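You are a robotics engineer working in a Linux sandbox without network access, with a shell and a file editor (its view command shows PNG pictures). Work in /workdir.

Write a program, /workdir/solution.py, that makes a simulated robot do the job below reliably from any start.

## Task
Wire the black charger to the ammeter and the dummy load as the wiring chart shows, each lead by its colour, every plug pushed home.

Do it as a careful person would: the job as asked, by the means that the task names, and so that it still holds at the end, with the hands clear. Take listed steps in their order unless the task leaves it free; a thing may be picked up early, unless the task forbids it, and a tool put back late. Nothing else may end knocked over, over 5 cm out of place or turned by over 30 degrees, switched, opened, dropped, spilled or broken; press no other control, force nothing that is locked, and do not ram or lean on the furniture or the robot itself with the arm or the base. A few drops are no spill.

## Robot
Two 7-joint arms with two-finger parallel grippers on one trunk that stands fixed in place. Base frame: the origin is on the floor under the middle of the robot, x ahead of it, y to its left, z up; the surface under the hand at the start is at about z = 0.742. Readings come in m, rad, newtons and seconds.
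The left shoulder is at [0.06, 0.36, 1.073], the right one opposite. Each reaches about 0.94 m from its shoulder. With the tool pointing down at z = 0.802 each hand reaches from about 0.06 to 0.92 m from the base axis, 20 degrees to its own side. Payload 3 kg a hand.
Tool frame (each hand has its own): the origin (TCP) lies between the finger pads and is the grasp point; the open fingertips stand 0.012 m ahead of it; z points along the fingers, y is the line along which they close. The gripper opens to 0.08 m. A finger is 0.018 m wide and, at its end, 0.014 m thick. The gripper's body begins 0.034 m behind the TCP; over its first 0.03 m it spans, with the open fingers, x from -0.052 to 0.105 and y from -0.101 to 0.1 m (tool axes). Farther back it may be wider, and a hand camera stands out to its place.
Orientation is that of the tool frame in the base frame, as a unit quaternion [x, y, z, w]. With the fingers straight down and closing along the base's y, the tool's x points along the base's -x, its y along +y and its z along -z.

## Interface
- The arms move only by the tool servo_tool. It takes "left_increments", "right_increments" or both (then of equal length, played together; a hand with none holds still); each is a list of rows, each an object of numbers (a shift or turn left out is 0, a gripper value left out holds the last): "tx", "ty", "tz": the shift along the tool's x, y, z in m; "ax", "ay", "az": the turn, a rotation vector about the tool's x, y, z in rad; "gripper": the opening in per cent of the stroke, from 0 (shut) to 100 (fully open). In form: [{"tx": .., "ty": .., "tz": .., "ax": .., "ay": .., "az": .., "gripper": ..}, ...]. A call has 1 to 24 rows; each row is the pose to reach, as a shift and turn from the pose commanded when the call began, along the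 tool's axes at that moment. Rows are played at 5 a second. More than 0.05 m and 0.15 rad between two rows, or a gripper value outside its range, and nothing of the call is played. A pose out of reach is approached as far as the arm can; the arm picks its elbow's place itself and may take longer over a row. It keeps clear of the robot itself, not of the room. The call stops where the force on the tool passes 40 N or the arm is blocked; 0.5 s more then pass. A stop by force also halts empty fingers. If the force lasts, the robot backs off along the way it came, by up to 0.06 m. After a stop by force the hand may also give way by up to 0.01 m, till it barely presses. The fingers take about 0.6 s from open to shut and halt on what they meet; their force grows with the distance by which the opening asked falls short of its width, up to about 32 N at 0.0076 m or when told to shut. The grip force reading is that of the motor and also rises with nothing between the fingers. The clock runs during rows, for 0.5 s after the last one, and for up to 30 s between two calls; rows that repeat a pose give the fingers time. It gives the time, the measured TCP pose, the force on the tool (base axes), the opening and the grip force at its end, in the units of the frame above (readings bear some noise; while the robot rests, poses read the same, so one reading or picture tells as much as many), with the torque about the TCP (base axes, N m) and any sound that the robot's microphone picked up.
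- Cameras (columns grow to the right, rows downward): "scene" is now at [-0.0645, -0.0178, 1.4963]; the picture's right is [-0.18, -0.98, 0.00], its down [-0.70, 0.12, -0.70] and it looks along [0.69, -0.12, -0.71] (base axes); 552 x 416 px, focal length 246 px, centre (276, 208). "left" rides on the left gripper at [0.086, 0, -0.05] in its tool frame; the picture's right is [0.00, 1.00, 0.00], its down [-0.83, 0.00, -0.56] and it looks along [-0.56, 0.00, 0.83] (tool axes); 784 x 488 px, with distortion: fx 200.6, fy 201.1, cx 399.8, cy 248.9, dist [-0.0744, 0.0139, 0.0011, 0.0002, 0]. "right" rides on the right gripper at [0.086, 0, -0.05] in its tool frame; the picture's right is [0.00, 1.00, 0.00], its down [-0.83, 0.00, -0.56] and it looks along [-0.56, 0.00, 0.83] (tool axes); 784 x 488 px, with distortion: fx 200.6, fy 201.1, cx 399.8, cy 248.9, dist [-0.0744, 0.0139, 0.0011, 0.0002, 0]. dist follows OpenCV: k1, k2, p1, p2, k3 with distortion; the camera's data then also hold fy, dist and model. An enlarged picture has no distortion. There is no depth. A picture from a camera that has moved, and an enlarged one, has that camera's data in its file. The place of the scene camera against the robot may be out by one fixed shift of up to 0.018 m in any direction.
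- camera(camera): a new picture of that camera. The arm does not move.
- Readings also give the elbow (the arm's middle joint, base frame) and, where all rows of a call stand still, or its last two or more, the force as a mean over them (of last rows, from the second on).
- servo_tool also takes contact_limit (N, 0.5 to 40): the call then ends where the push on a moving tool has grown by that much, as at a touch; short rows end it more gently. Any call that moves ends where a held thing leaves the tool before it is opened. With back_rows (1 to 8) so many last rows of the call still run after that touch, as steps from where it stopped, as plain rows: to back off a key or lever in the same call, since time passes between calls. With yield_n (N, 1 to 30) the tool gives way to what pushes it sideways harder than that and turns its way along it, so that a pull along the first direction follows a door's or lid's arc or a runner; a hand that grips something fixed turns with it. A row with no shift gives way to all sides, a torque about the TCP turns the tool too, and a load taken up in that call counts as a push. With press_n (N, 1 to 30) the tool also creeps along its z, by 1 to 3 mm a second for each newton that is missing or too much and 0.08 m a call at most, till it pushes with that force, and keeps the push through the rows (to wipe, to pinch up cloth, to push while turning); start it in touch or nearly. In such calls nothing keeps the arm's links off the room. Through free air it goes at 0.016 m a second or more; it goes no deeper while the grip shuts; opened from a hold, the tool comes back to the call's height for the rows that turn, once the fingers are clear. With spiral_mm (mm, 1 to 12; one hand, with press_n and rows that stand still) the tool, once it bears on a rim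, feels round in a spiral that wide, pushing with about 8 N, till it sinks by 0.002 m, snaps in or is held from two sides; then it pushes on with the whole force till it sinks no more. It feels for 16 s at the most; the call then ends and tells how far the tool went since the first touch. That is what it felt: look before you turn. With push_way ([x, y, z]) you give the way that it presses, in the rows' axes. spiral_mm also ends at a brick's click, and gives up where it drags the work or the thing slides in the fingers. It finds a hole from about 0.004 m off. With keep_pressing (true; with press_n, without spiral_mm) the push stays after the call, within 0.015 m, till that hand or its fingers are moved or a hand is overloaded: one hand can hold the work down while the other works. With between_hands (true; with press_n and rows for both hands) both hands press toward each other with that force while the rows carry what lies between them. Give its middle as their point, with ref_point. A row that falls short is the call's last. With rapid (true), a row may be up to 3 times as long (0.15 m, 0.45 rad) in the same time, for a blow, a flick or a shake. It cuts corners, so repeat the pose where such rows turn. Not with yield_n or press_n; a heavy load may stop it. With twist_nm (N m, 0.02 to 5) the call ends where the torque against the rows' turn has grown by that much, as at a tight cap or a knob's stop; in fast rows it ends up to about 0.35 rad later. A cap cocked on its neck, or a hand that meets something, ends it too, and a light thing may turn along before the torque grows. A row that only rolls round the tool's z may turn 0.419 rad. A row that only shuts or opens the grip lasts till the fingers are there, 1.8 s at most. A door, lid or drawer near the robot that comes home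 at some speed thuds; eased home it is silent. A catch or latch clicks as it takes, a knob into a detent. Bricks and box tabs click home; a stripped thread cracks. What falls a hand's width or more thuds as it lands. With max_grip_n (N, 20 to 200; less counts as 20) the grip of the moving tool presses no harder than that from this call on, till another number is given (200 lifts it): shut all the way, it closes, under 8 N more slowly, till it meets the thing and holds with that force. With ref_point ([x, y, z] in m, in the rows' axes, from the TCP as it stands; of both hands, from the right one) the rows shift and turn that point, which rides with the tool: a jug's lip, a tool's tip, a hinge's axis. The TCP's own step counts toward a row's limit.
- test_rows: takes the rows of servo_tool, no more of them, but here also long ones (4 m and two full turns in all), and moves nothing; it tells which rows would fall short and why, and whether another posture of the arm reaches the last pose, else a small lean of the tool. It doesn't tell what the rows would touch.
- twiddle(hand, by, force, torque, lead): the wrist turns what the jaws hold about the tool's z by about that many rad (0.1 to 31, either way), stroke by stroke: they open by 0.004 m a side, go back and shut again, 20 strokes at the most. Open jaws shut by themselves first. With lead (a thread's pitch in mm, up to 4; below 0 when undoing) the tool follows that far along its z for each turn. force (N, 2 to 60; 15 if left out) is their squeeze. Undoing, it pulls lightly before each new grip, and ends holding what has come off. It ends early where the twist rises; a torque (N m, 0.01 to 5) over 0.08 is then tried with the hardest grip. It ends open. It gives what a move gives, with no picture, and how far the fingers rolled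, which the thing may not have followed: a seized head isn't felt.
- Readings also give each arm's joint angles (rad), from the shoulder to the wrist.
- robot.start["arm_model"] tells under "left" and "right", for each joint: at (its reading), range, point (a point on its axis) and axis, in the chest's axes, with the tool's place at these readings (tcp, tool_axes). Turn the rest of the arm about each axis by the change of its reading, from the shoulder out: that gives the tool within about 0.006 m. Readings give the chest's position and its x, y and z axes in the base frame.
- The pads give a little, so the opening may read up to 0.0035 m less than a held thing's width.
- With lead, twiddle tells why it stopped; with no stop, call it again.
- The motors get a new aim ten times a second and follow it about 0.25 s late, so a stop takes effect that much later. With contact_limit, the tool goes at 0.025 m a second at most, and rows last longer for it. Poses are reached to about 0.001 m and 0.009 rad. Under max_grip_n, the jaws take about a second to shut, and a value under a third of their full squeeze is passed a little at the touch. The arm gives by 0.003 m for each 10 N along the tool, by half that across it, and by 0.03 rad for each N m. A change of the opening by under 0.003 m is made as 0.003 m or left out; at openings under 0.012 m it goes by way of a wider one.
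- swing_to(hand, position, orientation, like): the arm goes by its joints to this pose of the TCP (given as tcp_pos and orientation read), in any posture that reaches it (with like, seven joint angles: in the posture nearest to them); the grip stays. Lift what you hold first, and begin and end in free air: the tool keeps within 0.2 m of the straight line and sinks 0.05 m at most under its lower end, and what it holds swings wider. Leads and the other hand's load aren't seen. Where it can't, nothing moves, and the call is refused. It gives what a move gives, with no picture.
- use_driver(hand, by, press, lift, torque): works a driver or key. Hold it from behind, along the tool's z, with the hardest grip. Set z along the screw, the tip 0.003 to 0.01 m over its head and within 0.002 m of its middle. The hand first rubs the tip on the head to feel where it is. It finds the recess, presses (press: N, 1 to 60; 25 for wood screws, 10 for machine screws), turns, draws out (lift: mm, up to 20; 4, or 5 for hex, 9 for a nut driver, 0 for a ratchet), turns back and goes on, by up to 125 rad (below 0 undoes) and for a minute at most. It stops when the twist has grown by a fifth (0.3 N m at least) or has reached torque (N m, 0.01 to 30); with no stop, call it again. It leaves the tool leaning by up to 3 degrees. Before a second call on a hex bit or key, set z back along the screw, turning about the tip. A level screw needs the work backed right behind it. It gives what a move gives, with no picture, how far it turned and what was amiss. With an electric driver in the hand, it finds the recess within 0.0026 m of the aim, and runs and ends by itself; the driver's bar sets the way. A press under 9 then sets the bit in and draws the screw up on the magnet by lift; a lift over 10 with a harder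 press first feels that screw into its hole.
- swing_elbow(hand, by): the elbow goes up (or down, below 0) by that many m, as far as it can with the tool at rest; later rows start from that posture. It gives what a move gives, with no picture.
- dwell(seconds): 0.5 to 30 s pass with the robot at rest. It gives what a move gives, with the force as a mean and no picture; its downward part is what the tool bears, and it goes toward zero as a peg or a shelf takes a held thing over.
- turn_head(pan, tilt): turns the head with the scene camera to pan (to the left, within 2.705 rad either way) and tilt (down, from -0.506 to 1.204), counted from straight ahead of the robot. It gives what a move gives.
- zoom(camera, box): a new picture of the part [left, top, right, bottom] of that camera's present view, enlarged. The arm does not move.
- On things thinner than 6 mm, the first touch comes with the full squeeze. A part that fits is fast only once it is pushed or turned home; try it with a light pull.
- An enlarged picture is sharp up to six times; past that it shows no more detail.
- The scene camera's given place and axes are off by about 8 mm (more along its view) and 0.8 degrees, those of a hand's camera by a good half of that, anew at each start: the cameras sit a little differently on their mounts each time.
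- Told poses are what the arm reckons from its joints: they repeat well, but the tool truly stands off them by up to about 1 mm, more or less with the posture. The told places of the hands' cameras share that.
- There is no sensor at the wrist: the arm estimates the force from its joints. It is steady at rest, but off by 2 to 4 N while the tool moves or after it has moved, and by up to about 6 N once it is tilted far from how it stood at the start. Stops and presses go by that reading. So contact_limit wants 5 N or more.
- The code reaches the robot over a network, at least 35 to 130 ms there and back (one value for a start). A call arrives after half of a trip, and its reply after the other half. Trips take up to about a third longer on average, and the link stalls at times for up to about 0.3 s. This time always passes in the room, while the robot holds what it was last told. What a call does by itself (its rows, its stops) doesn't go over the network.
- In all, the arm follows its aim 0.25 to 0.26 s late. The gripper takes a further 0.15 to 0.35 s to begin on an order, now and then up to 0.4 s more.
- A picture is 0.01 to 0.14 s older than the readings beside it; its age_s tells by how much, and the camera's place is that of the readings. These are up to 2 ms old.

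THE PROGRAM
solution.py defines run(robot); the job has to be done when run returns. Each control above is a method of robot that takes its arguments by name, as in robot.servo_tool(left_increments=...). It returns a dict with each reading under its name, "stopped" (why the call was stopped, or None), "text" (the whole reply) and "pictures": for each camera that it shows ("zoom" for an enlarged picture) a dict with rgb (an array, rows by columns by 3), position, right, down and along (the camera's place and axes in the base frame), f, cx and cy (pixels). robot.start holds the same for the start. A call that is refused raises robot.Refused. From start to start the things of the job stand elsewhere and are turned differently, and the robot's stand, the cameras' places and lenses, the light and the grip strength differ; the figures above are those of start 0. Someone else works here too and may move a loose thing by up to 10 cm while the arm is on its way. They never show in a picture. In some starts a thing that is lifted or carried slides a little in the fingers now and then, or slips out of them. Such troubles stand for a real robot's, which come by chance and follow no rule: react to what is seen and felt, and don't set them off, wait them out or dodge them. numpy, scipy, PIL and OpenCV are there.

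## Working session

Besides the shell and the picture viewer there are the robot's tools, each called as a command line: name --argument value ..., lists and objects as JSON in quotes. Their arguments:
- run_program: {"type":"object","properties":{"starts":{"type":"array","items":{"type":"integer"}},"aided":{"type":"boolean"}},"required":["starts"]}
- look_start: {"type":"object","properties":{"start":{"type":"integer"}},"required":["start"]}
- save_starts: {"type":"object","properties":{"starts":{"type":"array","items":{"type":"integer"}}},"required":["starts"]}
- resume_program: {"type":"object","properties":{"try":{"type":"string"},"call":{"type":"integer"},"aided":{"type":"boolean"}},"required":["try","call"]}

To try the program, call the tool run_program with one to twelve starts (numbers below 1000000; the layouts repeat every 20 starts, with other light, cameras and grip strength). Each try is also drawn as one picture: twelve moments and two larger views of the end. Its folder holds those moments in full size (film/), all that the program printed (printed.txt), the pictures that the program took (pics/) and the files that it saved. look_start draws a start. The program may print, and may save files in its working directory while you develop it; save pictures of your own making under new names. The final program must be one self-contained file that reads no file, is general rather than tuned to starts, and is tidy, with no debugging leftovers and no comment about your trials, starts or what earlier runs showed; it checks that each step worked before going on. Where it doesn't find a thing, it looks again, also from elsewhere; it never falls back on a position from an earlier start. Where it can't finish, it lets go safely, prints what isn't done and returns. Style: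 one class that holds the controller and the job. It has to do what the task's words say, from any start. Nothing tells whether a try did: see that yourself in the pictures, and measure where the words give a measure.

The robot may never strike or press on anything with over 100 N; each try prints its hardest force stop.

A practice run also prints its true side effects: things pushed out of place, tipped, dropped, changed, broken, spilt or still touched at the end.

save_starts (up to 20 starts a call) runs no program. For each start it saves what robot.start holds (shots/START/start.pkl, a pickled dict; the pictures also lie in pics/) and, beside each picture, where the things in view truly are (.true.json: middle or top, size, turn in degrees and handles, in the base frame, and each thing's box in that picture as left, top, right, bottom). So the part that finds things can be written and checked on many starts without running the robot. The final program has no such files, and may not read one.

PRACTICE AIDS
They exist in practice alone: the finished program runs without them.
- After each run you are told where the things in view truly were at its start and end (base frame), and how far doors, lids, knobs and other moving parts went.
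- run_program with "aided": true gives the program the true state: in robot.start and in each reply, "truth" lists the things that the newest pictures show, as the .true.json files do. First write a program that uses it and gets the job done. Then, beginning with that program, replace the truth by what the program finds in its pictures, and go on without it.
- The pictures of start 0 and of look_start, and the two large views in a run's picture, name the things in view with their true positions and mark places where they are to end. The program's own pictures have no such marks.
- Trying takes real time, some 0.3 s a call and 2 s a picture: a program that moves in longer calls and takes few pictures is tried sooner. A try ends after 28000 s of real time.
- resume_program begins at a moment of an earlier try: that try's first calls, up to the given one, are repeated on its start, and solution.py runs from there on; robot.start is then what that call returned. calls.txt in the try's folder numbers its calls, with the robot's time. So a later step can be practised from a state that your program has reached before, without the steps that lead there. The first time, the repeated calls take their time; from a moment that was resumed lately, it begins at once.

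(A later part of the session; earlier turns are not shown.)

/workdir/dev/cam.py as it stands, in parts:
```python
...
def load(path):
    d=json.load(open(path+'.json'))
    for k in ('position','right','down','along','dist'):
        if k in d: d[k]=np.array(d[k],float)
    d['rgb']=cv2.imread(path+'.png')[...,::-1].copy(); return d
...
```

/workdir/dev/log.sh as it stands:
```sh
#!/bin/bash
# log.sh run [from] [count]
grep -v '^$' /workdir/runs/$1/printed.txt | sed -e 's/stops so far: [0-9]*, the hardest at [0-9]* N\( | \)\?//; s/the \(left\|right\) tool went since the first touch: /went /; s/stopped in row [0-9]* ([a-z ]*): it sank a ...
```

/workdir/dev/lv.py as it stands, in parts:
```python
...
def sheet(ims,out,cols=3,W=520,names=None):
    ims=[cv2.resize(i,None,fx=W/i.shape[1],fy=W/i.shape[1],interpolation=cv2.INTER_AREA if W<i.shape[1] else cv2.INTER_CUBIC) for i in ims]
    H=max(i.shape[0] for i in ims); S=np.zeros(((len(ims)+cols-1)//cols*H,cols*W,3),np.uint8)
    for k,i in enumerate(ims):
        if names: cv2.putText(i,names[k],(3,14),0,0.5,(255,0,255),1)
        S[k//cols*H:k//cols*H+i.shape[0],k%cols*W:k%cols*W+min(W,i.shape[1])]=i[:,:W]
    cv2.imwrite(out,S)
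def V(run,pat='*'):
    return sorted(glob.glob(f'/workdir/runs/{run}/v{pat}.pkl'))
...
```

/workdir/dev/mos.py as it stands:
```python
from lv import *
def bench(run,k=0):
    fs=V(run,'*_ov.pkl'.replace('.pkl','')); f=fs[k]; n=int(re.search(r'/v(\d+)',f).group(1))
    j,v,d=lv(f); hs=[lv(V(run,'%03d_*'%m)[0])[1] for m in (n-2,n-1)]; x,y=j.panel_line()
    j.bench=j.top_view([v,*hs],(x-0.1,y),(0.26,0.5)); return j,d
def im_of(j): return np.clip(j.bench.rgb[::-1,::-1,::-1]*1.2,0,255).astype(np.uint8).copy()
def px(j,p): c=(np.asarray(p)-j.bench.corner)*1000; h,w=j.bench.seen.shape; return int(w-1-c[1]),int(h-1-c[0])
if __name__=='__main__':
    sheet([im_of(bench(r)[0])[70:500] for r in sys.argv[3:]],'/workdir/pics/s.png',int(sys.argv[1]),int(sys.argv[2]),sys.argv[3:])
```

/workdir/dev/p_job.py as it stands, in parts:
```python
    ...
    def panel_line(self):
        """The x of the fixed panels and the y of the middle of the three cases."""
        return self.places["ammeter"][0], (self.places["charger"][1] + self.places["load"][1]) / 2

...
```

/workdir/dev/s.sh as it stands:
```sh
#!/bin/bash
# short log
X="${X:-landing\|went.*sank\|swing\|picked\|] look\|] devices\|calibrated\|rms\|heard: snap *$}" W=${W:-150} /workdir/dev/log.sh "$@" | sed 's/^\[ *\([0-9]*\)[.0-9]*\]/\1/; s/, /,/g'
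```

View /workdir/pics/s.png

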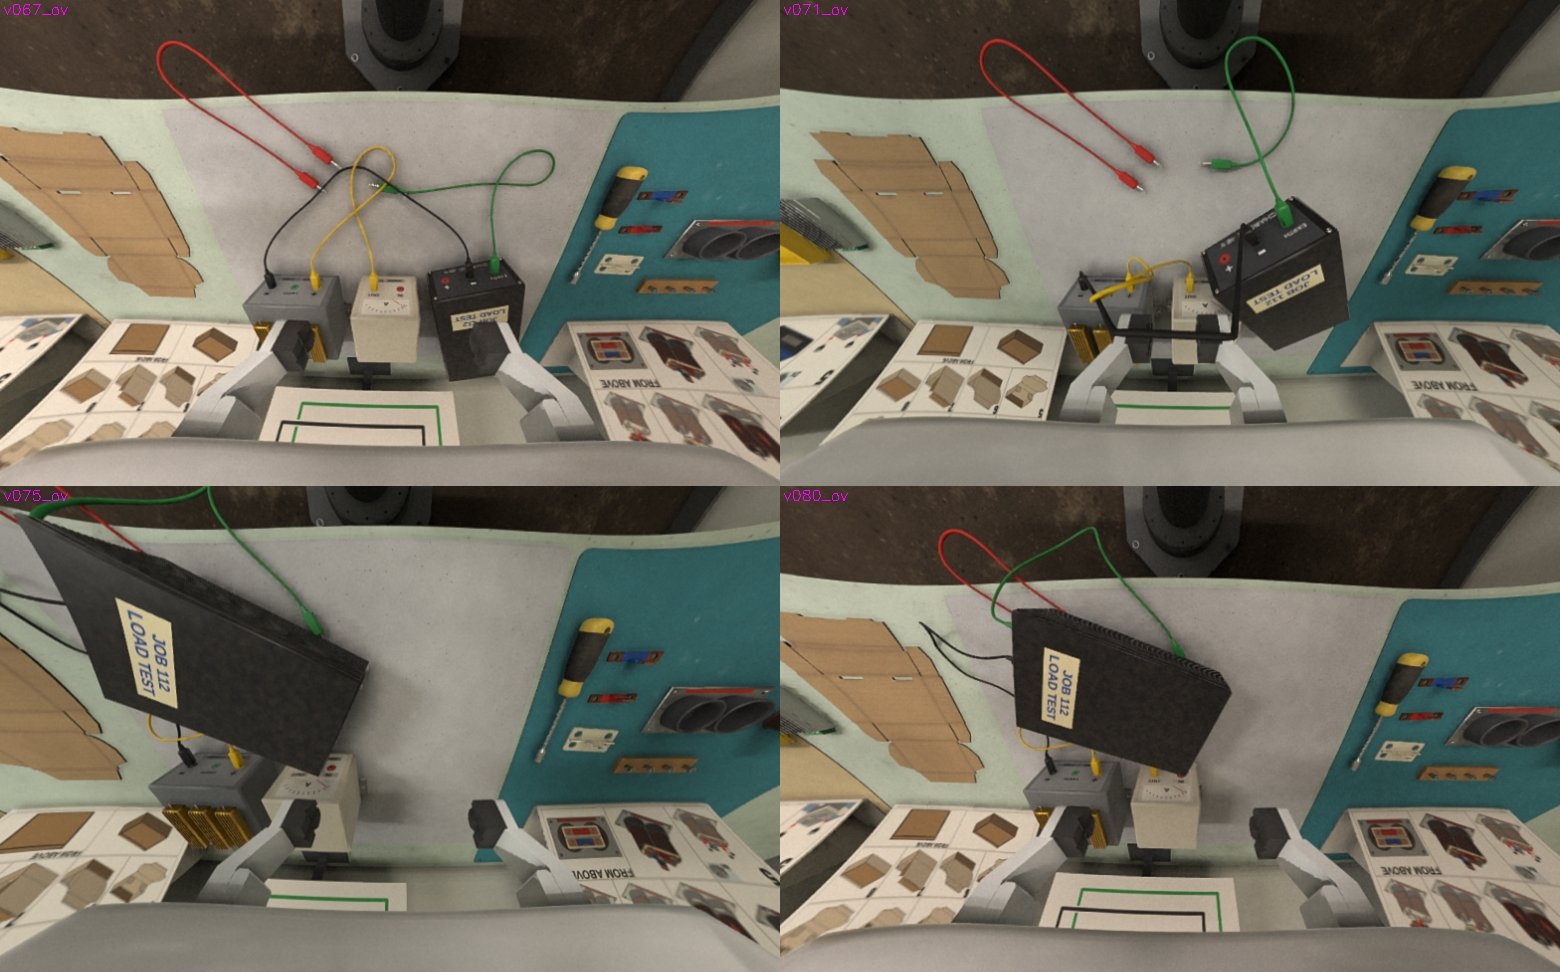

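View /workdir/runs/027_start14/film.png

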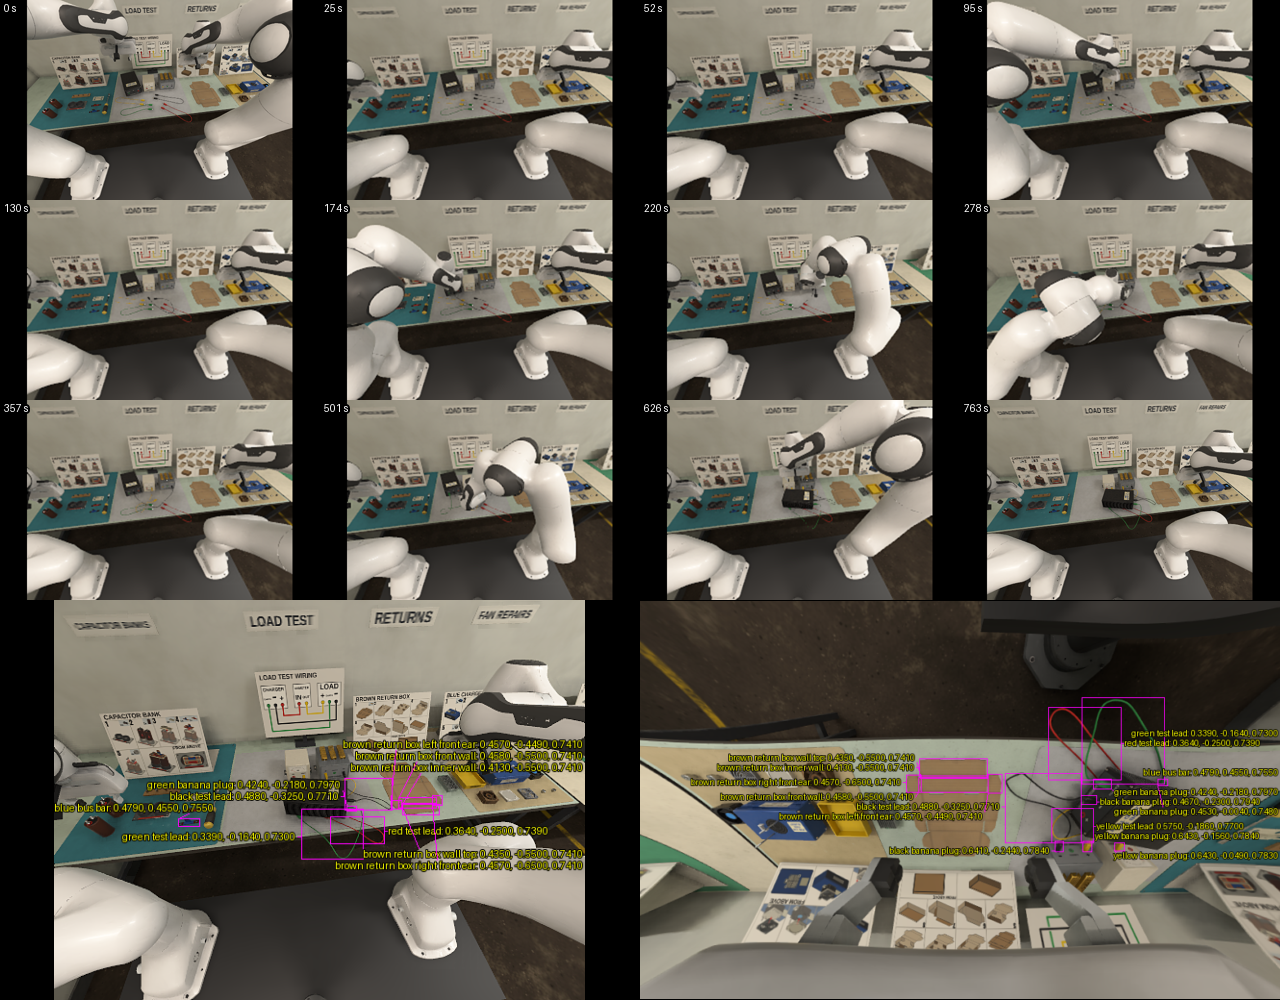

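```bash
cd /workdir; export X='landing\|went.*sank\|swing\|picked\|] devices\|calibrated\|rms\|heard: snap *|* *@\|INSERT True\| hold '; W=200 dev/s.sh 027_start18 | head -40; cd dev; ls ../runs/027_start18/*_ov.pkl | xargs -n1 basename | tr '\n' ' '
```

```text
43 look 0 r(0.331,-0.177,73|0.07 e1) r(0.286,-0.165,73|0.11 e1) y(0.431,0.055,-125|0.04 e2) y(0.467,0.027,-125|0.05 e2) b(0.456,-0.175,95|0.12 e1) b(0.412,-0.181,93|0.24 e2) g(0.328,-0.036,-80|0.
50 MOVE relay black left c0.29 [[0.413,-0.194,-86,8,0],[0.406,-0.123,-136,8,0]] v16 stuck yb 7s
94 look 0 r(0.331,-0.177,73|0.08 e1) r(0.286,-0.165,73|0.11 e1) y(0.431,0.055,-125|0.05 e2) y(0.467,0.027,-125|0.05 e2) b(0.413,-0.111,55|0.08 e1) b(0.456,-0.175,96|0.13 e1) g(0.328,-0.036,-80|0.
101 MOVE rake black right c0.48 [[0.484,-0.188,0,12,0],[0.449,-0.205,0,12,0]] v21 stuck yb 6s
118 look 0 r(0.330,-0.177,73|0.05 e1) r(0.286,-0.165,73|0.06 e1) y(0.467,0.027,-125|0.06 e1) y(0.430,0.055,-125|0.07 e2) b(0.413,-0.111,55|0.10 e0) b(0.424,-0.183,115|0.27 e2) g(0.328,-0.036,-80|
125 MOVE rake yellow left c0.80 [[0.519,0.132,-1,12,0],[0.471,0.075,-1,12,0]] v25 stuck y 8s
142 look 0 r(0.331,-0.177,73|0.07 e1) r(0.286,-0.165,73|0.09 e1) y(0.444,-0.008,-113|0.04 e1) y(0.430,0.053,-123|0.04 e2) b(0.413,-0.111,55|0.08 e1) b(0.424,-0.183,113|0.34 e3) g(0.328,-0.036,-80
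142 MOVE wire yellow left ammeter c1.80 [[0.442,0.071,-124,27,0],[0.533,-0.049,-1,27,0]] v29 stuck 3s
200 look 0 r(0.331,-0.177,73|0.07 e1) r(0.286,-0.165,73|0.10 e1) y(0.441,-0.005,-128|0.04 e2) b(0.413,-0.111,55|0.08 e1) b(0.425,-0.182,113|0.34 e3) g(0.328,-0.036,-80|0.08 e2) g(0.374,-0.029,-81
200 MOVE relay yellow left c0.36 [[0.448,0.002,-129,-20,0],[0.408,0.043,-44,-20,0]] v35 stuck 4s
228 * TOUCH row 5 @lay_down
244 look 0 r(0.331,-0.177,73|0.08 e1) r(0.286,-0.165,73|0.09 e1) y(0.417,0.024,-93|0.05 e2) b(0.413,-0.111,55|0.09 e1) b(0.425,-0.182,113|0.34 e3) g(0.328,-0.036,-80|0.10 e2) g(0.374,-0.029,-80|0
244 MOVE wire yellow left load c1.83 [[0.418,0.046,-93,27,0],[0.533,-0.156,0,27,0]] v40 stuck 4s
310 look 0 r(0.331,-0.177,73|0.07 e1) r(0.286,-0.165,73|0.09 e1) b(0.413,-0.111,55|0.09 e1) b(0.424,-0.182,113|0.34 e3) g(0.374,-0.029,-80|0.07 e2) g(0.328,-0.036,-79|0.12 e2)
317 MOVE wire black right load c1.74 [[0.432,-0.201,114,22,0],[0.535,-0.244,0,22,0]] v46 stuck 7s
377 look 0 r(0.286,-0.165,73|0.05 e1) r(0.331,-0.178,73|0.05 e2) b(0.408,-0.112,68|0.08 e1) g(0.373,-0.029,-80|0.05 e1) g(0.328,-0.037,-79|0.08 e1)
377 MOVE wire black right charger c3.40 [[0.4,-0.132,68,27,0],[0.564,0.152,-2,27,0]] v52 stuck 2s
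442 look 0 r(0.401,-0.110,59|0.05 e1) r(0.286,-0.165,71|0.07 e2) g(0.373,-0.029,-80|0.05 e1) g(0.328,-0.036,-79|0.08 e1)
442 MOVE wire red right charger c3.42 [[0.391,-0.128,60,22,0],[0.564,0.112,-2,22,-18]] v59 stuck 2s
505 look 0 g(0.373,-0.029,-80|0.05 e1) g(0.328,-0.036,-79|0.07 e1)
510 MOVE wire green left load c3.47 [[0.369,-0.008,-80,27,0],[0.533,-0.2,0,27,0]] v66 stuck 7s
571 look 0 g(0.330,-0.037,-60|0.08 e1)
571 MOVE wire green left charger c4.13 [[0.32,-0.019,-61,22,0],[0.567,0.197,-2,22,0]] v72 stuck 2s
632 look 0
632 no move v78
636 look 1
636 no move v81
640 look 2
640 no move v84
644 look 3 r(0.244,0.084,89|0.60 e16)
649 MOVE wire red right ammeter c7.66 [[0.244,0.062,90,27,0],[0.534,-0.001,-1,27,0]] v87 stuck 3s
Trying again: no red plug lies where one seemed to be
659 look 0
659 no move v91
663 look 1 [([0.713,0.148,0.786],-92.0)]
663 no move v94
668 look 2
668 no move v97
671 look 3 r(0.242,0.022,-89|0.52 e54)
677 MOVE relay red left c3.04 [[0.242,0.039,-89,8,0],[0.323,-0.072,-44,8,0]] v100 stuck 4s
v016_ov.pkl v021_ov.pkl v025_ov.pkl v029_ov.pkl v035_ov.pkl v040_ov.pkl v046_ov.pkl v052_ov.pkl v059_ov.pkl v066_ov.pkl v072_ov.pkl v078_ov.pkl v081_ov.pkl v084_ov.pkl v087_ov.pkl v091_ov.pkl v094_ov.pkl v097_ov.pkl v100_ov.pkl v104_ov.pkl v107_ov.pkl v110_ov.pkl v113_ov.pkl v116_ov.pkl v119_ov.pkl v122_ov.pkl 
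```

```bash
cd /workdir; export X='landing\|went.*sank\|swing\|picked\|] devices\|calibrated\|rms\|heard: snap *|* *@\|INSERT True\| hold '; W=260 dev/s.sh 027_start16 | head -70; cd dev; ls ../runs/027_start16/*_ov.pkl | xargs -n1 basename | head -30| tr '\n' ' '
```

```text
44 look 0 r(0.491,-0.071,61|0.04 e1) r(0.531,-0.092,62|0.04 e0) y(0.648,0.015,-97|0.05 e2) y(0.602,0.021,-97|0.06 e2) b(0.631,-0.100,113|0.11 e1) b(0.673,-0.080,114|0.13 e0) g(0.493,0.069,-53|0.06 e2) g(0.531,0.095,-54|0.08 e2)
44 MOVE rake yellow left c0.66 [[0.626,0.051,18,12,0],[0.562,0.03,18,12,0]] v16 stuck yybb 3s
66 look 0 r(0.531,-0.092,62|0.05 e0) r(0.491,-0.071,61|0.07 e1) y(0.648,0.015,-97|0.05 e2) y(0.532,0.015,-118|0.07 e2) b(0.632,-0.100,113|0.12 e1) b(0.673,-0.081,114|0.13 e0) g(0.493,0.069,-53|0.06 e2) g(0.531,0.095,-54|0.07 e2)
73 MOVE tow yellow right c5.35 [[0.538,0.027,61,8,0],[0.509,-0.437,70,8,0],[0.549,-0.217,70,8,0]] v20 stuck yybb 7s
167 look 0 r(0.497,-0.115,-154|0.39 e10) r(0.532,-0.096,25|0.41 e6) y(0.537,-0.227,-121|0.04 e1) y(0.656,0.024,32|0.06 e2) b(0.630,-0.101,114|0.11 e1) b(0.672,-0.082,114|0.14 e1) g(0.492,0.068,-54|0.06 e2) g(0.530,0.094,-54|0.07 e1) [([0.777,0.189,0.786
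167 MOVE rake black right c1.22 [[0.664,-0.191,-0,20,0],[0.556,-0.062,-0,20,0]] v25 stuck bb 3s
193 look 0 r(0.530,-0.093,62|0.29 e2) r(0.497,-0.115,-154|0.40 e10) y(0.650,0.017,1|0.05 e1) y(0.535,-0.230,-110|0.09 e2) b(0.672,-0.082,115|0.14 e1) b(0.529,-0.001,125|0.22 e1) g(0.492,0.068,-54|0.07 e2) g(0.530,0.094,-54|0.07 e1) [([0.777,0.189,0.786]
193 MOVE rake black right c2.64 [[0.677,-0.229,-0,27,0],[0.511,-0.228,-0,27,0]] v29 stuck b 3s
221 look 0 r(0.496,-0.115,-154|0.36 e10) r(0.530,-0.093,62|0.40 e2) y(0.650,0.017,1|0.05 e1) y(0.490,-0.219,-133|0.08 e2) b(0.626,-0.112,64|0.12 e2) b(0.536,-0.029,122|0.24 e1) g(0.492,0.068,-54|0.06 e2) g(0.530,0.094,-54|0.07 e1) [([0.777,0.189,0.786],
221 MOVE rake black right c0.68 [[0.642,-0.123,-0,12,0],[0.607,-0.139,-0,12,0]] v33 stuck b 4s
244 look 0 r(0.496,-0.115,-153|0.37 e10) r(0.530,-0.093,62|0.40 e2) y(0.650,0.017,1|0.05 e1) y(0.490,-0.219,-133|0.08 e2) b(0.587,-0.100,99|0.21 e0) b(0.536,-0.029,122|0.23 e2) g(0.492,0.069,-54|0.07 e2) g(0.530,0.095,-54|0.07 e1) [([0.777,0.189,0.786],
251 MOVE wire yellow left ammeter c0.50 [[0.628,0.017,1,27,0],[0.683,-0.049,-0,27,0]] v37 stuck 6s
295 look 0 r(0.522,-0.094,44|0.30 e3) r(0.530,-0.093,62|0.40 e2) y(0.491,-0.218,-134|0.08 e2) b(0.588,-0.099,99|0.13 e1) b(0.538,-0.029,120|0.19 e3) g(0.493,0.069,-53|0.05 e2) g(0.531,0.095,-54|0.08 e2)
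295 MOVE wire yellow left load c2.54 [[0.506,-0.203,-134,27,0],[0.683,-0.156,-0,27,0]] v43 stuck 3s
Trying again: other leads lie over the yellow plug
313 look 0 r(0.521,-0.094,45|0.31 e3) r(0.530,-0.093,62|0.40 e2) y(0.491,-0.218,-134|0.07 e2) b(0.588,-0.098,99|0.14 e1) b(0.538,-0.029,120|0.18 e3) g(0.493,0.069,-53|0.05 e2) g(0.531,0.095,-54|0.08 e2)
321 MOVE rake yellow right c0.92 [[0.543,-0.192,-0,12,0],[0.502,-0.173,-0,12,0]] v48 stuck 8s
328 * TOUCH row 7 @rake
332 * TOUCH row 2 @rake
340 look 0 r(0.520,-0.093,43|0.31 e1) r(0.530,-0.093,62|0.40 e2) y(0.466,-0.214,-126|0.09 e1) b(0.587,-0.099,99|0.20 e0) b(0.537,-0.027,115|0.30 e1) g(0.492,0.068,-54|0.07 e2) g(0.529,0.095,-54|0.07 e1) [([0.777,0.189,0.786],-72.0)]
349 MOVE wire yellow left load c3.31 [[0.479,-0.197,-126,27,0],[0.683,-0.156,-0,27,0]] v52 stuck 6s
Trying again: other leads lie over the yellow plug
361 look 0 r(0.521,-0.093,42|0.33 e2) r(0.530,-0.093,62|0.40 e2) y(0.467,-0.213,-127|0.08 e2) b(0.588,-0.099,98|0.12 e1) b(0.539,-0.027,113|0.21 e3) g(0.493,0.069,-53|0.06 e2) g(0.531,0.095,-54|0.08 e2)
374 MOVE rake yellow right c1.16 [[0.453,-0.177,-0,12,0],[0.48,-0.204,-0,12,0]] v57 stuck 10s
385 * TOUCH row 5 @rake
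391 look 0 r(0.521,-0.094,44|0.33 e2) r(0.530,-0.093,62|0.40 e2) y(0.469,-0.217,-127|0.08 e1) b(0.587,-0.099,99|0.20 e0) b(0.538,-0.027,114|0.30 e2) g(0.492,0.069,-54|0.07 e2) g(0.530,0.095,-54|0.07 e1) [([0.777,0.189,0.786],-72.0)]
391 MOVE relay yellow right c0.83 [[0.477,-0.207,52,8,0],[0.579,-0.314,114,8,0]] v61 stuck 2s
441 look 0 r(0.531,-0.093,59|0.30 e2) r(0.521,-0.094,44|0.40 e2) y(0.582,-0.326,-70|0.08 e2) b(0.587,-0.100,99|0.21 e0) b(0.539,-0.030,116|0.29 e1) g(0.492,0.068,-54|0.07 e2) g(0.530,0.094,-54|0.07 e1) [([0.777,0.189,0.786],-72.0)]
441 MOVE wire yellow right load c1.72 [[0.575,-0.305,-71,27,0],[0.683,-0.156,-0,27,0]] v66 stuck 3s
493 look 0 r(0.519,-0.093,46|0.30 e1) r(0.535,-0.097,10|0.35 e5) b(0.539,-0.032,117|0.25 e1) b(0.587,-0.099,99|0.32 e0) g(0.492,0.069,-54|0.07 e2) g(0.530,0.094,-55|0.07 e1) [([0.777,0.189,0.786],-72.0)]
493 MOVE wire black right charger c1.96 [[0.549,-0.051,117,27,0],[0.635,0.142,18,27,0]] v72 stuck 2s
552 look 0 r(0.530,-0.092,58|0.38 e3) r(0.519,-0.093,46|0.40 e1) b(0.610,-0.092,79|0.13 e1) g(0.492,0.068,-54|0.06 e2) g(0.529,0.094,-55|0.07 e1) [([0.777,0.189,0.786],-72.0)]
552 MOVE rake black right c0.63 [[0.631,-0.124,-0,12,0],[0.597,-0.108,-0,12,0]] v79 stuck b 5s
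573 look 0 r(0.530,-0.092,58|0.33 e3) r(0.519,-0.093,46|0.40 e1) b(0.587,-0.085,90|0.15 e1) g(0.492,0.069,-54|0.07 e2) g(0.529,0.095,-54|0.07 e1) [([0.777,0.189,0.786],-72.0)]
573 MOVE wire black right load c1.46 [[0.587,-0.107,91,27,0],[0.683,-0.244,-0,27,0]] v83 stuck 3s
633 look 0 r(0.519,-0.093,44|0.30 e1) r(0.532,-0.096,20|0.42 e6) g(0.492,0.069,-54|0.06 e2) g(0.530,0.095,-55|0.07 e1) [([0.777,0.189,0.786],-72.0)]
639 MOVE wire green left charger c2.08 [[0.517,0.113,-55,27,0],[0.621,0.184,18,27,0]] v89 stuck 4s
680 SHORT at [ 0.59 0.181 0.926 18.516 26.679 -0.252] goal [ 0.592 0.18 0.962 18.546 26.121 -0.048] [0.789,0.52,-0.365,1.77,2.854,-0.574,-2.101] ['work','wire','let_go']
690 look 0 r(0.519,-0.093,45|0.30 e1) r(0.535,-0.098,10|0.37 e4) g(0.494,0.069,-52|0.07 e2)
697 MOVE wire green right load c2.06 [[0.481,0.085,-53,22,0],[0.684,-0.2,-0,22,0]] v96 stuck 4s
Trying again: there is no room to grip the green plug
706 look 0 r(0.519,-0.093,44|0.30 e1) r(0.532,-0.096,20|0.43 e6) g(0.492,0.068,-53|0.07 e2) [([0.777,0.189,0.786],-72.0)]
706 MOVE wire green right load c2.05 [[0.48,0.085,-53,22,0],[0.684,-0.2,-0,22,0]] v101 stuck 1s
Trying again: there is no room to grip the green plug
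718 look 0 r(0.518,-0.093,44|0.27 e1) r(0.532,-0.097,20|0.41 e6) g(0.492,0.068,-53|0.07 e2) [([0.777,0.189,0.786],-72.0)]
725 MOVE relay green left c0.17 [[0.482,0.082,-53,8,0],[0.468,0.034,0,8,0]] v106 stuck 4s
762 look 0 r(0.519,-0.093,45|0.29 e1) r(0.535,-0.098,11|0.39 e4) g(0.485,0.033,-5|0.09 e1)
769 MOVE wire green right load c1.79 [[0.464,0.035,-6,27,0],[0.683,-0.2,-0,27,0]] v111 stuck 4s
825 look 0 r(0.519,-0.093,44|0.29 e1) r(0.532,-0.096,20|0.47 e6) [([0.777,0.189,0.786],-72.0)]
825 MOVE rake red right c1.06 [[0.469,-0.118,-0,12,0],[0.468,-0.285,-0,12,0]] v117 stuck 4s
Trying again: the red plug doesn't lie as it was seen
836 look 0 r(0.517,-0.091,48|0.20 e1) r(0.532,-0.097,20|0.47 e6) [([0.777,0.189,0.786],-72.0)]
836 MOVE rake red right c1.08 [[0.469,-0.118,-0,12,0],[0.468,-0.285,-0,12,0]] v122 stuck 3s
Trying again: the red plug doesn't lie as it was seen
847 look 0 r(0.517,-0.091,48|0.20 e1) r(0.532,-0.096,21|0.51 e6) [([0.777,0.189,0.786],-72.0)]
847 MOVE rake red right c1.16 [[0.47,-0.118,-0,12,0],[0.469,-0.286,-0,12,0]] v127 stuck 3s
Trying again: the red plug doesn't lie as it was seen
858 look 0 r(0.517,-0.091,48|0.20 e1) r(0.532,-0.097,20|0.51 e6) [([0.777,0.189,0.786],-72.0)]
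858 MOVE rake red right c1.09 [[0.47,-0.119,-0,12,0],[0.469,-0.286,-0,12,0]] v132 stuck 3s
Trying again: the red plug doesn't lie as it was seen
869 look 0 r(0.517,-0.091,48|0.20 e1) r(0.532,-0.097,20|0.48 e6) [([0.777,0.189,0.786],-72.0)]
869 MOVE rake red right c1.10 [[0.47,-0.119,-0,12,0],[0.469,-0.286,-0,12,0]] v137 stuck 3s
Trying again: the red plug doesn't lie as it was seen
879 look 0 r(0.517,-0.091,48|0.20 e1) r(0.532,-0.096,20|0.48 e6) [([0.777,0.189,0.786],-72.0)]
879 MOVE rake red right c1.17 [[0.469,-0.118,-0,12,0],[0.468,-0.285,-0,12,0]] v142 stuck 3s
Trying again: the red plug doesn't lie as it was seen
890 look 0 r(0.517,-0.091,48|0.20 e1) r(0.532,-0.097,20|0.48 e6) [([0.777,0.189,0.786],-72.0)]
890 MOVE rake red right c1.36 [[0.45,-0.142,-0,12,0],[0.587,-0.143,-0,12,0]] v147 stuck 3s
Trying again: the red plug doesn't lie as it was seen
901 look 0 r(0.517,-0.091,48|0.20 e1) r(0.531,-0.096,21|0.49 e6) [([0.777,0.189,0.786],-72.0)]
v016_ov.pkl v020_ov.pkl v025_ov.pkl v029_ov.pkl v033_ov.pkl v037_ov.pkl v043_ov.pkl v048_ov.pkl v052_ov.pkl v057_ov.pkl v061_ov.pkl v066_ov.pkl v072_ov.pkl v079_ov.pkl v083_ov.pkl v089_ov.pkl v096_ov.pkl v101_ov.pkl v106_ov.pkl v111_ov.pkl v117_ov.pkl v122_ov.pkl v127_ov.pkl v132_ov.pkl v137_ov.pkl v142_ov.pkl v147_ov.pkl v152_ov.pkl v156_ov.pkl v160_ov.pkl xargs: basename: terminated by signal 13
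```

```bash
cd /workdir/dev; cat > t_b.py <<'E'
from mos import *
# t_b.py cols W run:k ...
ims=[];names=[]
for a in sys.argv[3:]:
    r,k=a.split(':'); j,d=bench(r,int(k)); ims.append(im_of(j)[90:520,130:870]); names.append(a)
sheet(ims,'/workdir/pics/s.png',int(sys.argv[1]),int(sys.argv[2]),names)
E
python3 t_b.py 3 600 027_start18:0 027_start18:7 027_start18:8 027_start18:9 027_start16:0 027_start16:1 027_start16:2 027_start16:7 027_start16:20
```

```text
(no output)
```

View /workdir/pics/s.png

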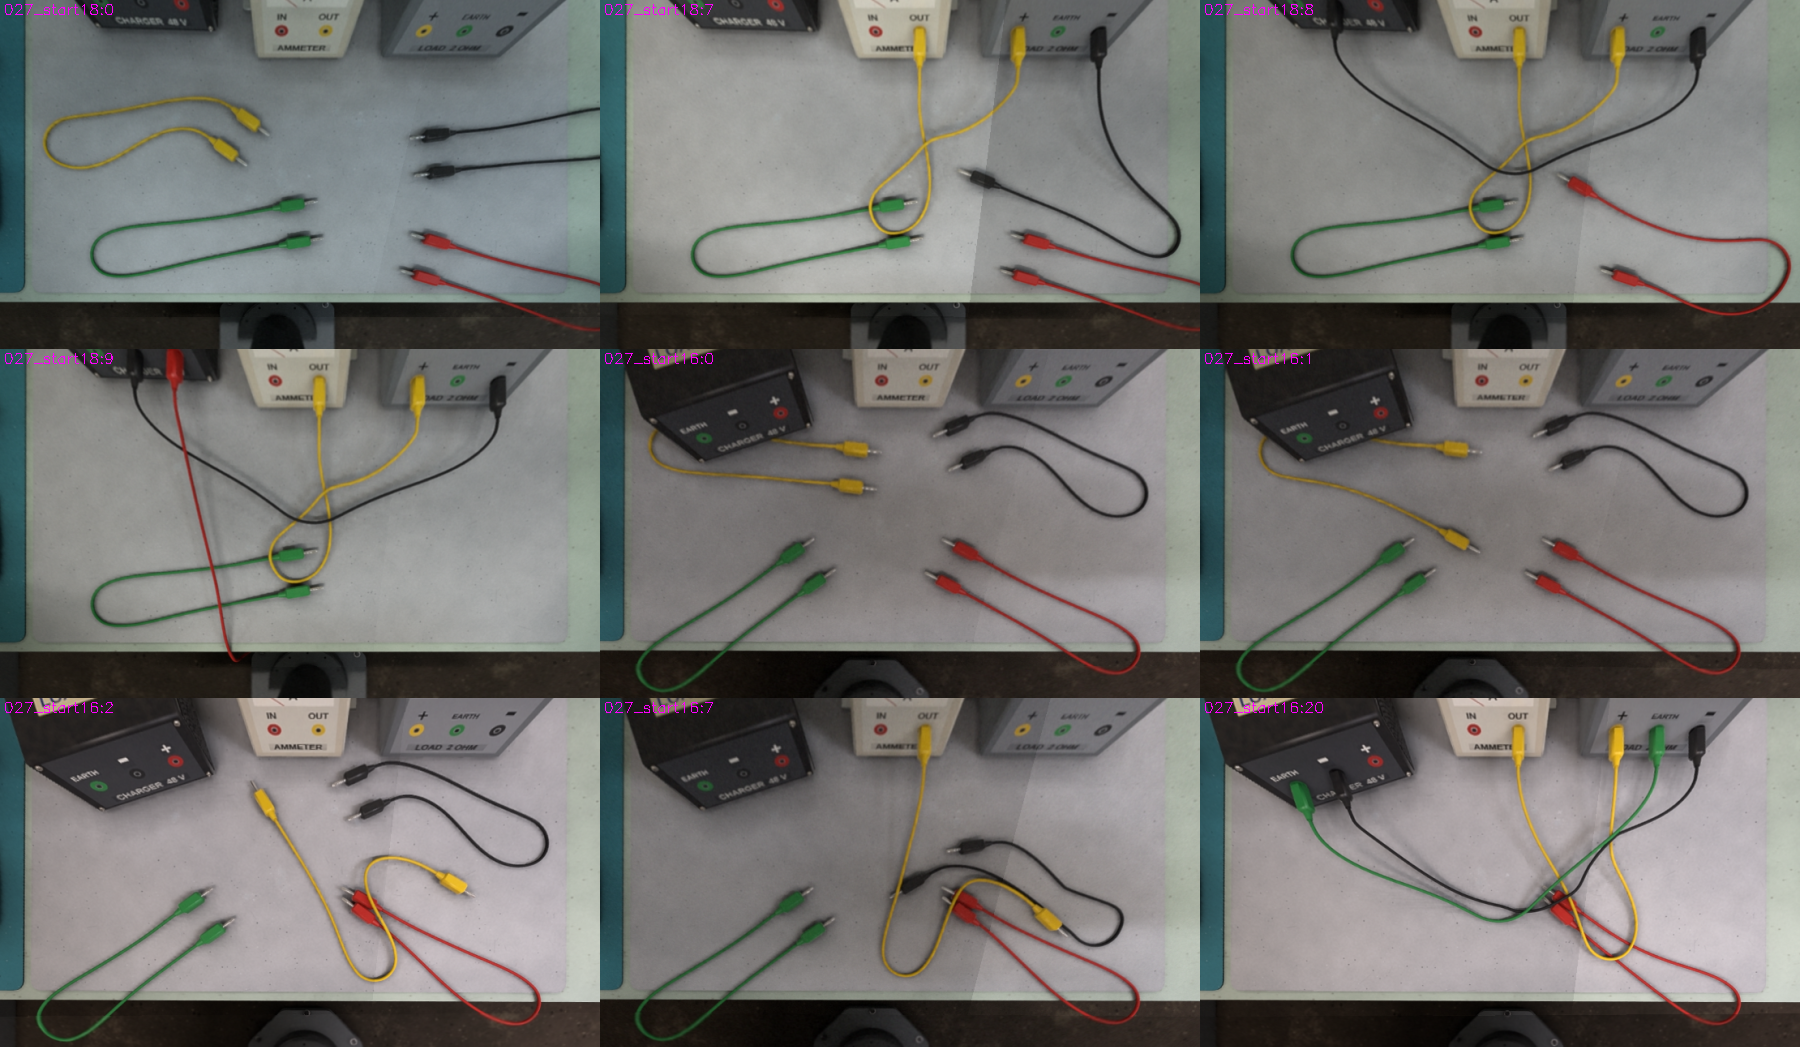

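```bash
cd /workdir/dev; cat t_pick.py; python3 t_pick.py 4 027_start14:63 027_start16:44 027_start16:53 027_start16:118; grep -c "other leads lie" ../runs/02[0-7]*/printed.txt; cat > t_edge.py <<'E'
from lv import *
import json
for n in range(20):
    T={}
    for f in glob.glob(f'/workdir/shots/{n}/pics/*.true.json'):
        d=json.load(open(f)); d=d if isinstance(d,list) else d.get('things',d)
        for t in d:
            c=t.get('centre') or t.get('top'); T[(t['name'],tuple(c))]=t
    am=[k[1][0]-0.055 for k in T if 'ammeter' in k[0]]
    P=sorted((k[1][0],k[0][0]) for k in T if 'plug' in k[0])
    print(n, 'panel %.3f'%am[0] if am else [k[0] for k in T], ' '.join('%s%.2f'%(c,am[0]-x) for x,c in P))
E
python3 t_edge.py
```

```text
# t_pick.py run:n ... : top views of pick pictures with fingers' landing drawn
from lv import *
ims=[];names=[]
for a in sys.argv[2:]:
    r,n=a.split(':'); f=[f for f in V(r,'*pickZ') if int(re.search(r'/v(\d+)',f).group(1))>=int(n)][0]
    j,v,d=lv(f); p=Rec(**d['plug']); m=j.middle(p)
    A,L=np.meshgrid(np.arange(0.06,-0.075,-0.0004),np.arange(0.06,-0.06,-0.0004),indexing='ij')
    g=m+A[...,None]*j.heading(p.yaw)+L[...,None]*j.heading(p.yaw+np.pi/2)
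    im=np.clip((j.sample(v,g)[0][...,::-1]/255)**0.8*255,0,255).astype(np.uint8).copy()
    for s in (-1,1):
        cv2.rectangle(im,(int((0.06-s*0.0135)/0.0004),int((0.06+0.007-0.009)/0.0004)),(int((0.06-s*0.0275)/0.0004),int((0.06+0.007+0.009)/0.0004)),(255,0,255),1)
    ims.append(im); names.append(r[4:]+':'+re.search(r'/v(\d+)',f).group(1))
sheet(ims,'/workdir/pics/s.png',int(sys.argv[1]),300,names)
../runs/020_start16/printed.txt:0
../runs/021_start16/printed.txt:0
../runs/022_start16/printed.txt:0
../runs/023_start16/printed.txt:0
../runs/024_start16/printed.txt:0
../runs/025_start16/printed.txt:0
../runs/026_start14/printed.txt:0
../runs/027_start13/printed.txt:2
../runs/027_start14/printed.txt:1
../runs/027_start16/printed.txt:2
../runs/027_start18/printed.txt:0Traceback (most recent call last):
  File "/workdir/dev/t_edge.py", line 11, in <module>
    print(n, 'panel %.3f'%am[0] if am else [k[0] for k in T], ' '.join('%s%.2f'%(c,am[0]-x) for x,c in P))
                                                              ~~~~~~~~^^^^^^^^^^^^^^^^^^^^^^^^^^^^^^^^^^^
  File "/workdir/dev/t_edge.py", line 11, in <genexpr>
    print(n, 'panel %.3f'%am[0] if am else [k[0] for k in T], ' '.join('%s%.2f'%(c,am[0]-x) for x,c in P))
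                                                                                   ~~^^^
IndexError: list index out of range
```

View /workdir/pics/s.png

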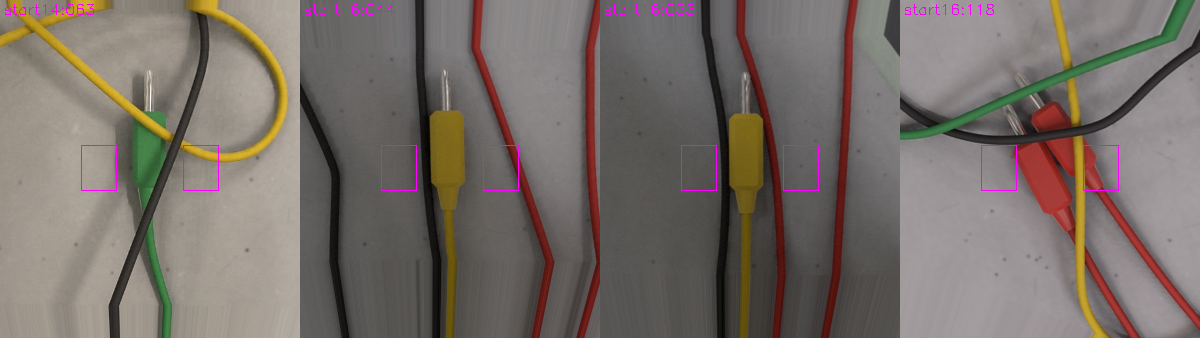

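```bash
cd /workdir/dev; ls ../shots/0/pics; sed -i "s/if 'ammeter' in k\[0\]/if 'meter' in k[0]/" t_edge.py; python3 - <<'E'
import json,glob
for f in glob.glob('/workdir/shots/0/pics/*.true.json')[:1]:
    d=json.load(open(f)); print(type(d), [t['name'] for t in (d if isinstance(d,list) else d['things'])])
E
sed -n 266,287p p_vision.py
```

```text
000_left.json
000_left.png
000_left.true.json
000_right.json
000_right.png
000_right.true.json
000_scene.json
000_scene.png
000_scene.true.json
<class 'dict'> ['red test lead', 'red banana plug', 'red banana plug', 'black test lead', 'black banana plug', 'black banana plug', 'yellow test lead', 'yellow banana plug', 'yellow banana plug', 'green test lead', 'green banana plug', 'green banana plug', 'brown return box left front ear', 'brown return box left side', 'brown return box left back ear', 'brown return box front wall']
    def along(self, plug, back):
        """The point of a plug's axis that lies so far behind its shoulder."""
        return plug.at - np.multiply.outer(back, self.heading(plug.yaw))

    def middle(self, plug):
        return self.along(plug, BODY / 2)

    def top_view(self, views, middle, half):
        """The bench seen from straight above, a millimetre to a cell; later views take the place of earlier ones.
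        For each cell it holds the likeness to each lead's colour, and how far each lead, shadows apart, covers it."""
        xs, ys = (middle[k] + np.arange(-half[k], half[k], 0.001) for k in (0, 1))
        grid = np.stack(np.meshgrid(xs, ys, TABLE + 0.005, indexing="ij"), -1)[:, :, 0]
        rgb, seen = self.sample(views[0], grid)
        for view in views[1:]:
            sharper, within = self.sample(view, grid)
            rgb[within] = sharper[within]
        seen &= cv2.remap(self.standing_things(views[0]), self.project(views[0], grid).astype(np.float32), None, cv2.INTER_NEAREST) == 0
        light = cv2.GaussianBlur((rgb * self.white[views[0].hand]).max(-1), (0, 0), 1.5)
        ground = cv2.morphologyEx(light, cv2.MORPH_CLOSE, cv2.getStructuringElement(cv2.MORPH_ELLIPSE, (29, 29)))
        shown = {colour: self.likeness(views[0], rgb, colour, ground) * seen for colour in CHART}
        cover = {colour: np.minimum(2 * layer, 1) for colour, layer in shown.items()}
        cover["black"] = np.minimum(2 * cv2.blur(np.clip(5 * shown["black"] - 4, 0, 1), (3, 3)), 1)
```

```bash
cd /workdir/dev; cat > t_edge.py <<'E'
from mos import *
seen={}
for r in sorted(glob.glob('/workdir/runs/*')):
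    r=r.split('/')[-1]; n=int(r.split('start')[1])%20
    if V(r,'016_ov') and V(r,'014_ovZ'): seen[n]=r
for n in sorted(seen):
    try: j,d=bench(seen[n],0)
    except Exception as e: print(n,seen[n],e); continue
    L=np.median(j.bench.rgb.max(-1)[:,250:750],axis=1); mat=np.median(L[150:300]); k=np.nonzero(L[:200]<0.6*mat)[0]
    edge=j.bench.corner[0]+(k.max()+1)/1000 if len(k) else None
    P=sorted((t['centre'][0],t['name'][0]) for t in d['truth'] if 'plug' in t['name'])
    print(n, 'panel %.3f edge %.3f (%.3f) floor %.2f'%(j.panel_line()[0],edge,j.panel_line()[0]-edge,np.median(L[:k.max()])/mat), ' '.join('%s%.3f'%(c,x-edge) for x,c in P[:4]))
E
python3 t_edge.py
```

```text
0 panel 0.754 edge 0.451 (0.303) floor 0.22 g0.049 g0.090 b0.146 y0.173
2 panel 0.654 edge 0.351 (0.303) floor 0.25 r0.062 g0.100 r0.105 g0.145
3 panel 0.704 edge 0.401 (0.303) floor 0.25 g0.034 r0.052 g0.081 r0.096
4 panel 0.555 edge 0.252 (0.303) floor 0.28 r0.080 r0.125 g0.161 y0.174
5 panel 0.604 edge 0.301 (0.303) floor 0.21 r0.052 g0.078 r0.097 g0.124
6 panel 0.604 edge 0.302 (0.302) floor 0.24 r0.066 g0.074 r0.110 g0.118
7 panel 0.704 edge 0.401 (0.303) floor 0.22 g0.066 r0.084 y0.106 g0.111
9 panel 0.704 edge 0.403 (0.301) floor 0.21 r0.045 r0.090 g0.116 g0.161
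10 panel 0.654 edge 0.351 (0.303) floor 0.21 g0.068 r0.070 r0.111 g0.114
11 panel 0.654 edge 0.351 (0.303) floor 0.24 g0.060 r0.080 g0.105 r0.123
12 panel 0.705 edge 0.401 (0.304) floor 0.25 g0.064 g0.110 b0.140 r0.146
13 panel 0.655 edge 0.352 (0.303) floor 0.26 g0.048 r0.053 g0.093 r0.098
14 panel 0.654 edge 0.352 (0.302) floor 0.23 g0.082 r0.082 r0.118 g0.127
15 panel 0.705 edge 0.403 (0.302) floor 0.27 r0.071 r0.117 b0.148 b0.190
16 panel 0.705 edge 0.402 (0.303) floor 0.26 g0.084 r0.084 g0.121 r0.124
17 panel 0.704 edge 0.402 (0.302) floor 0.23 g0.086 r0.099 g0.124 r0.141
18 panel 0.555 edge 0.252 (0.303) floor 0.28 r0.031 g0.073 r0.075 g0.119
19 panel 0.654 edge 0.351 (0.303) floor 0.26 g0.035 r0.038 g0.078 r0.080
```

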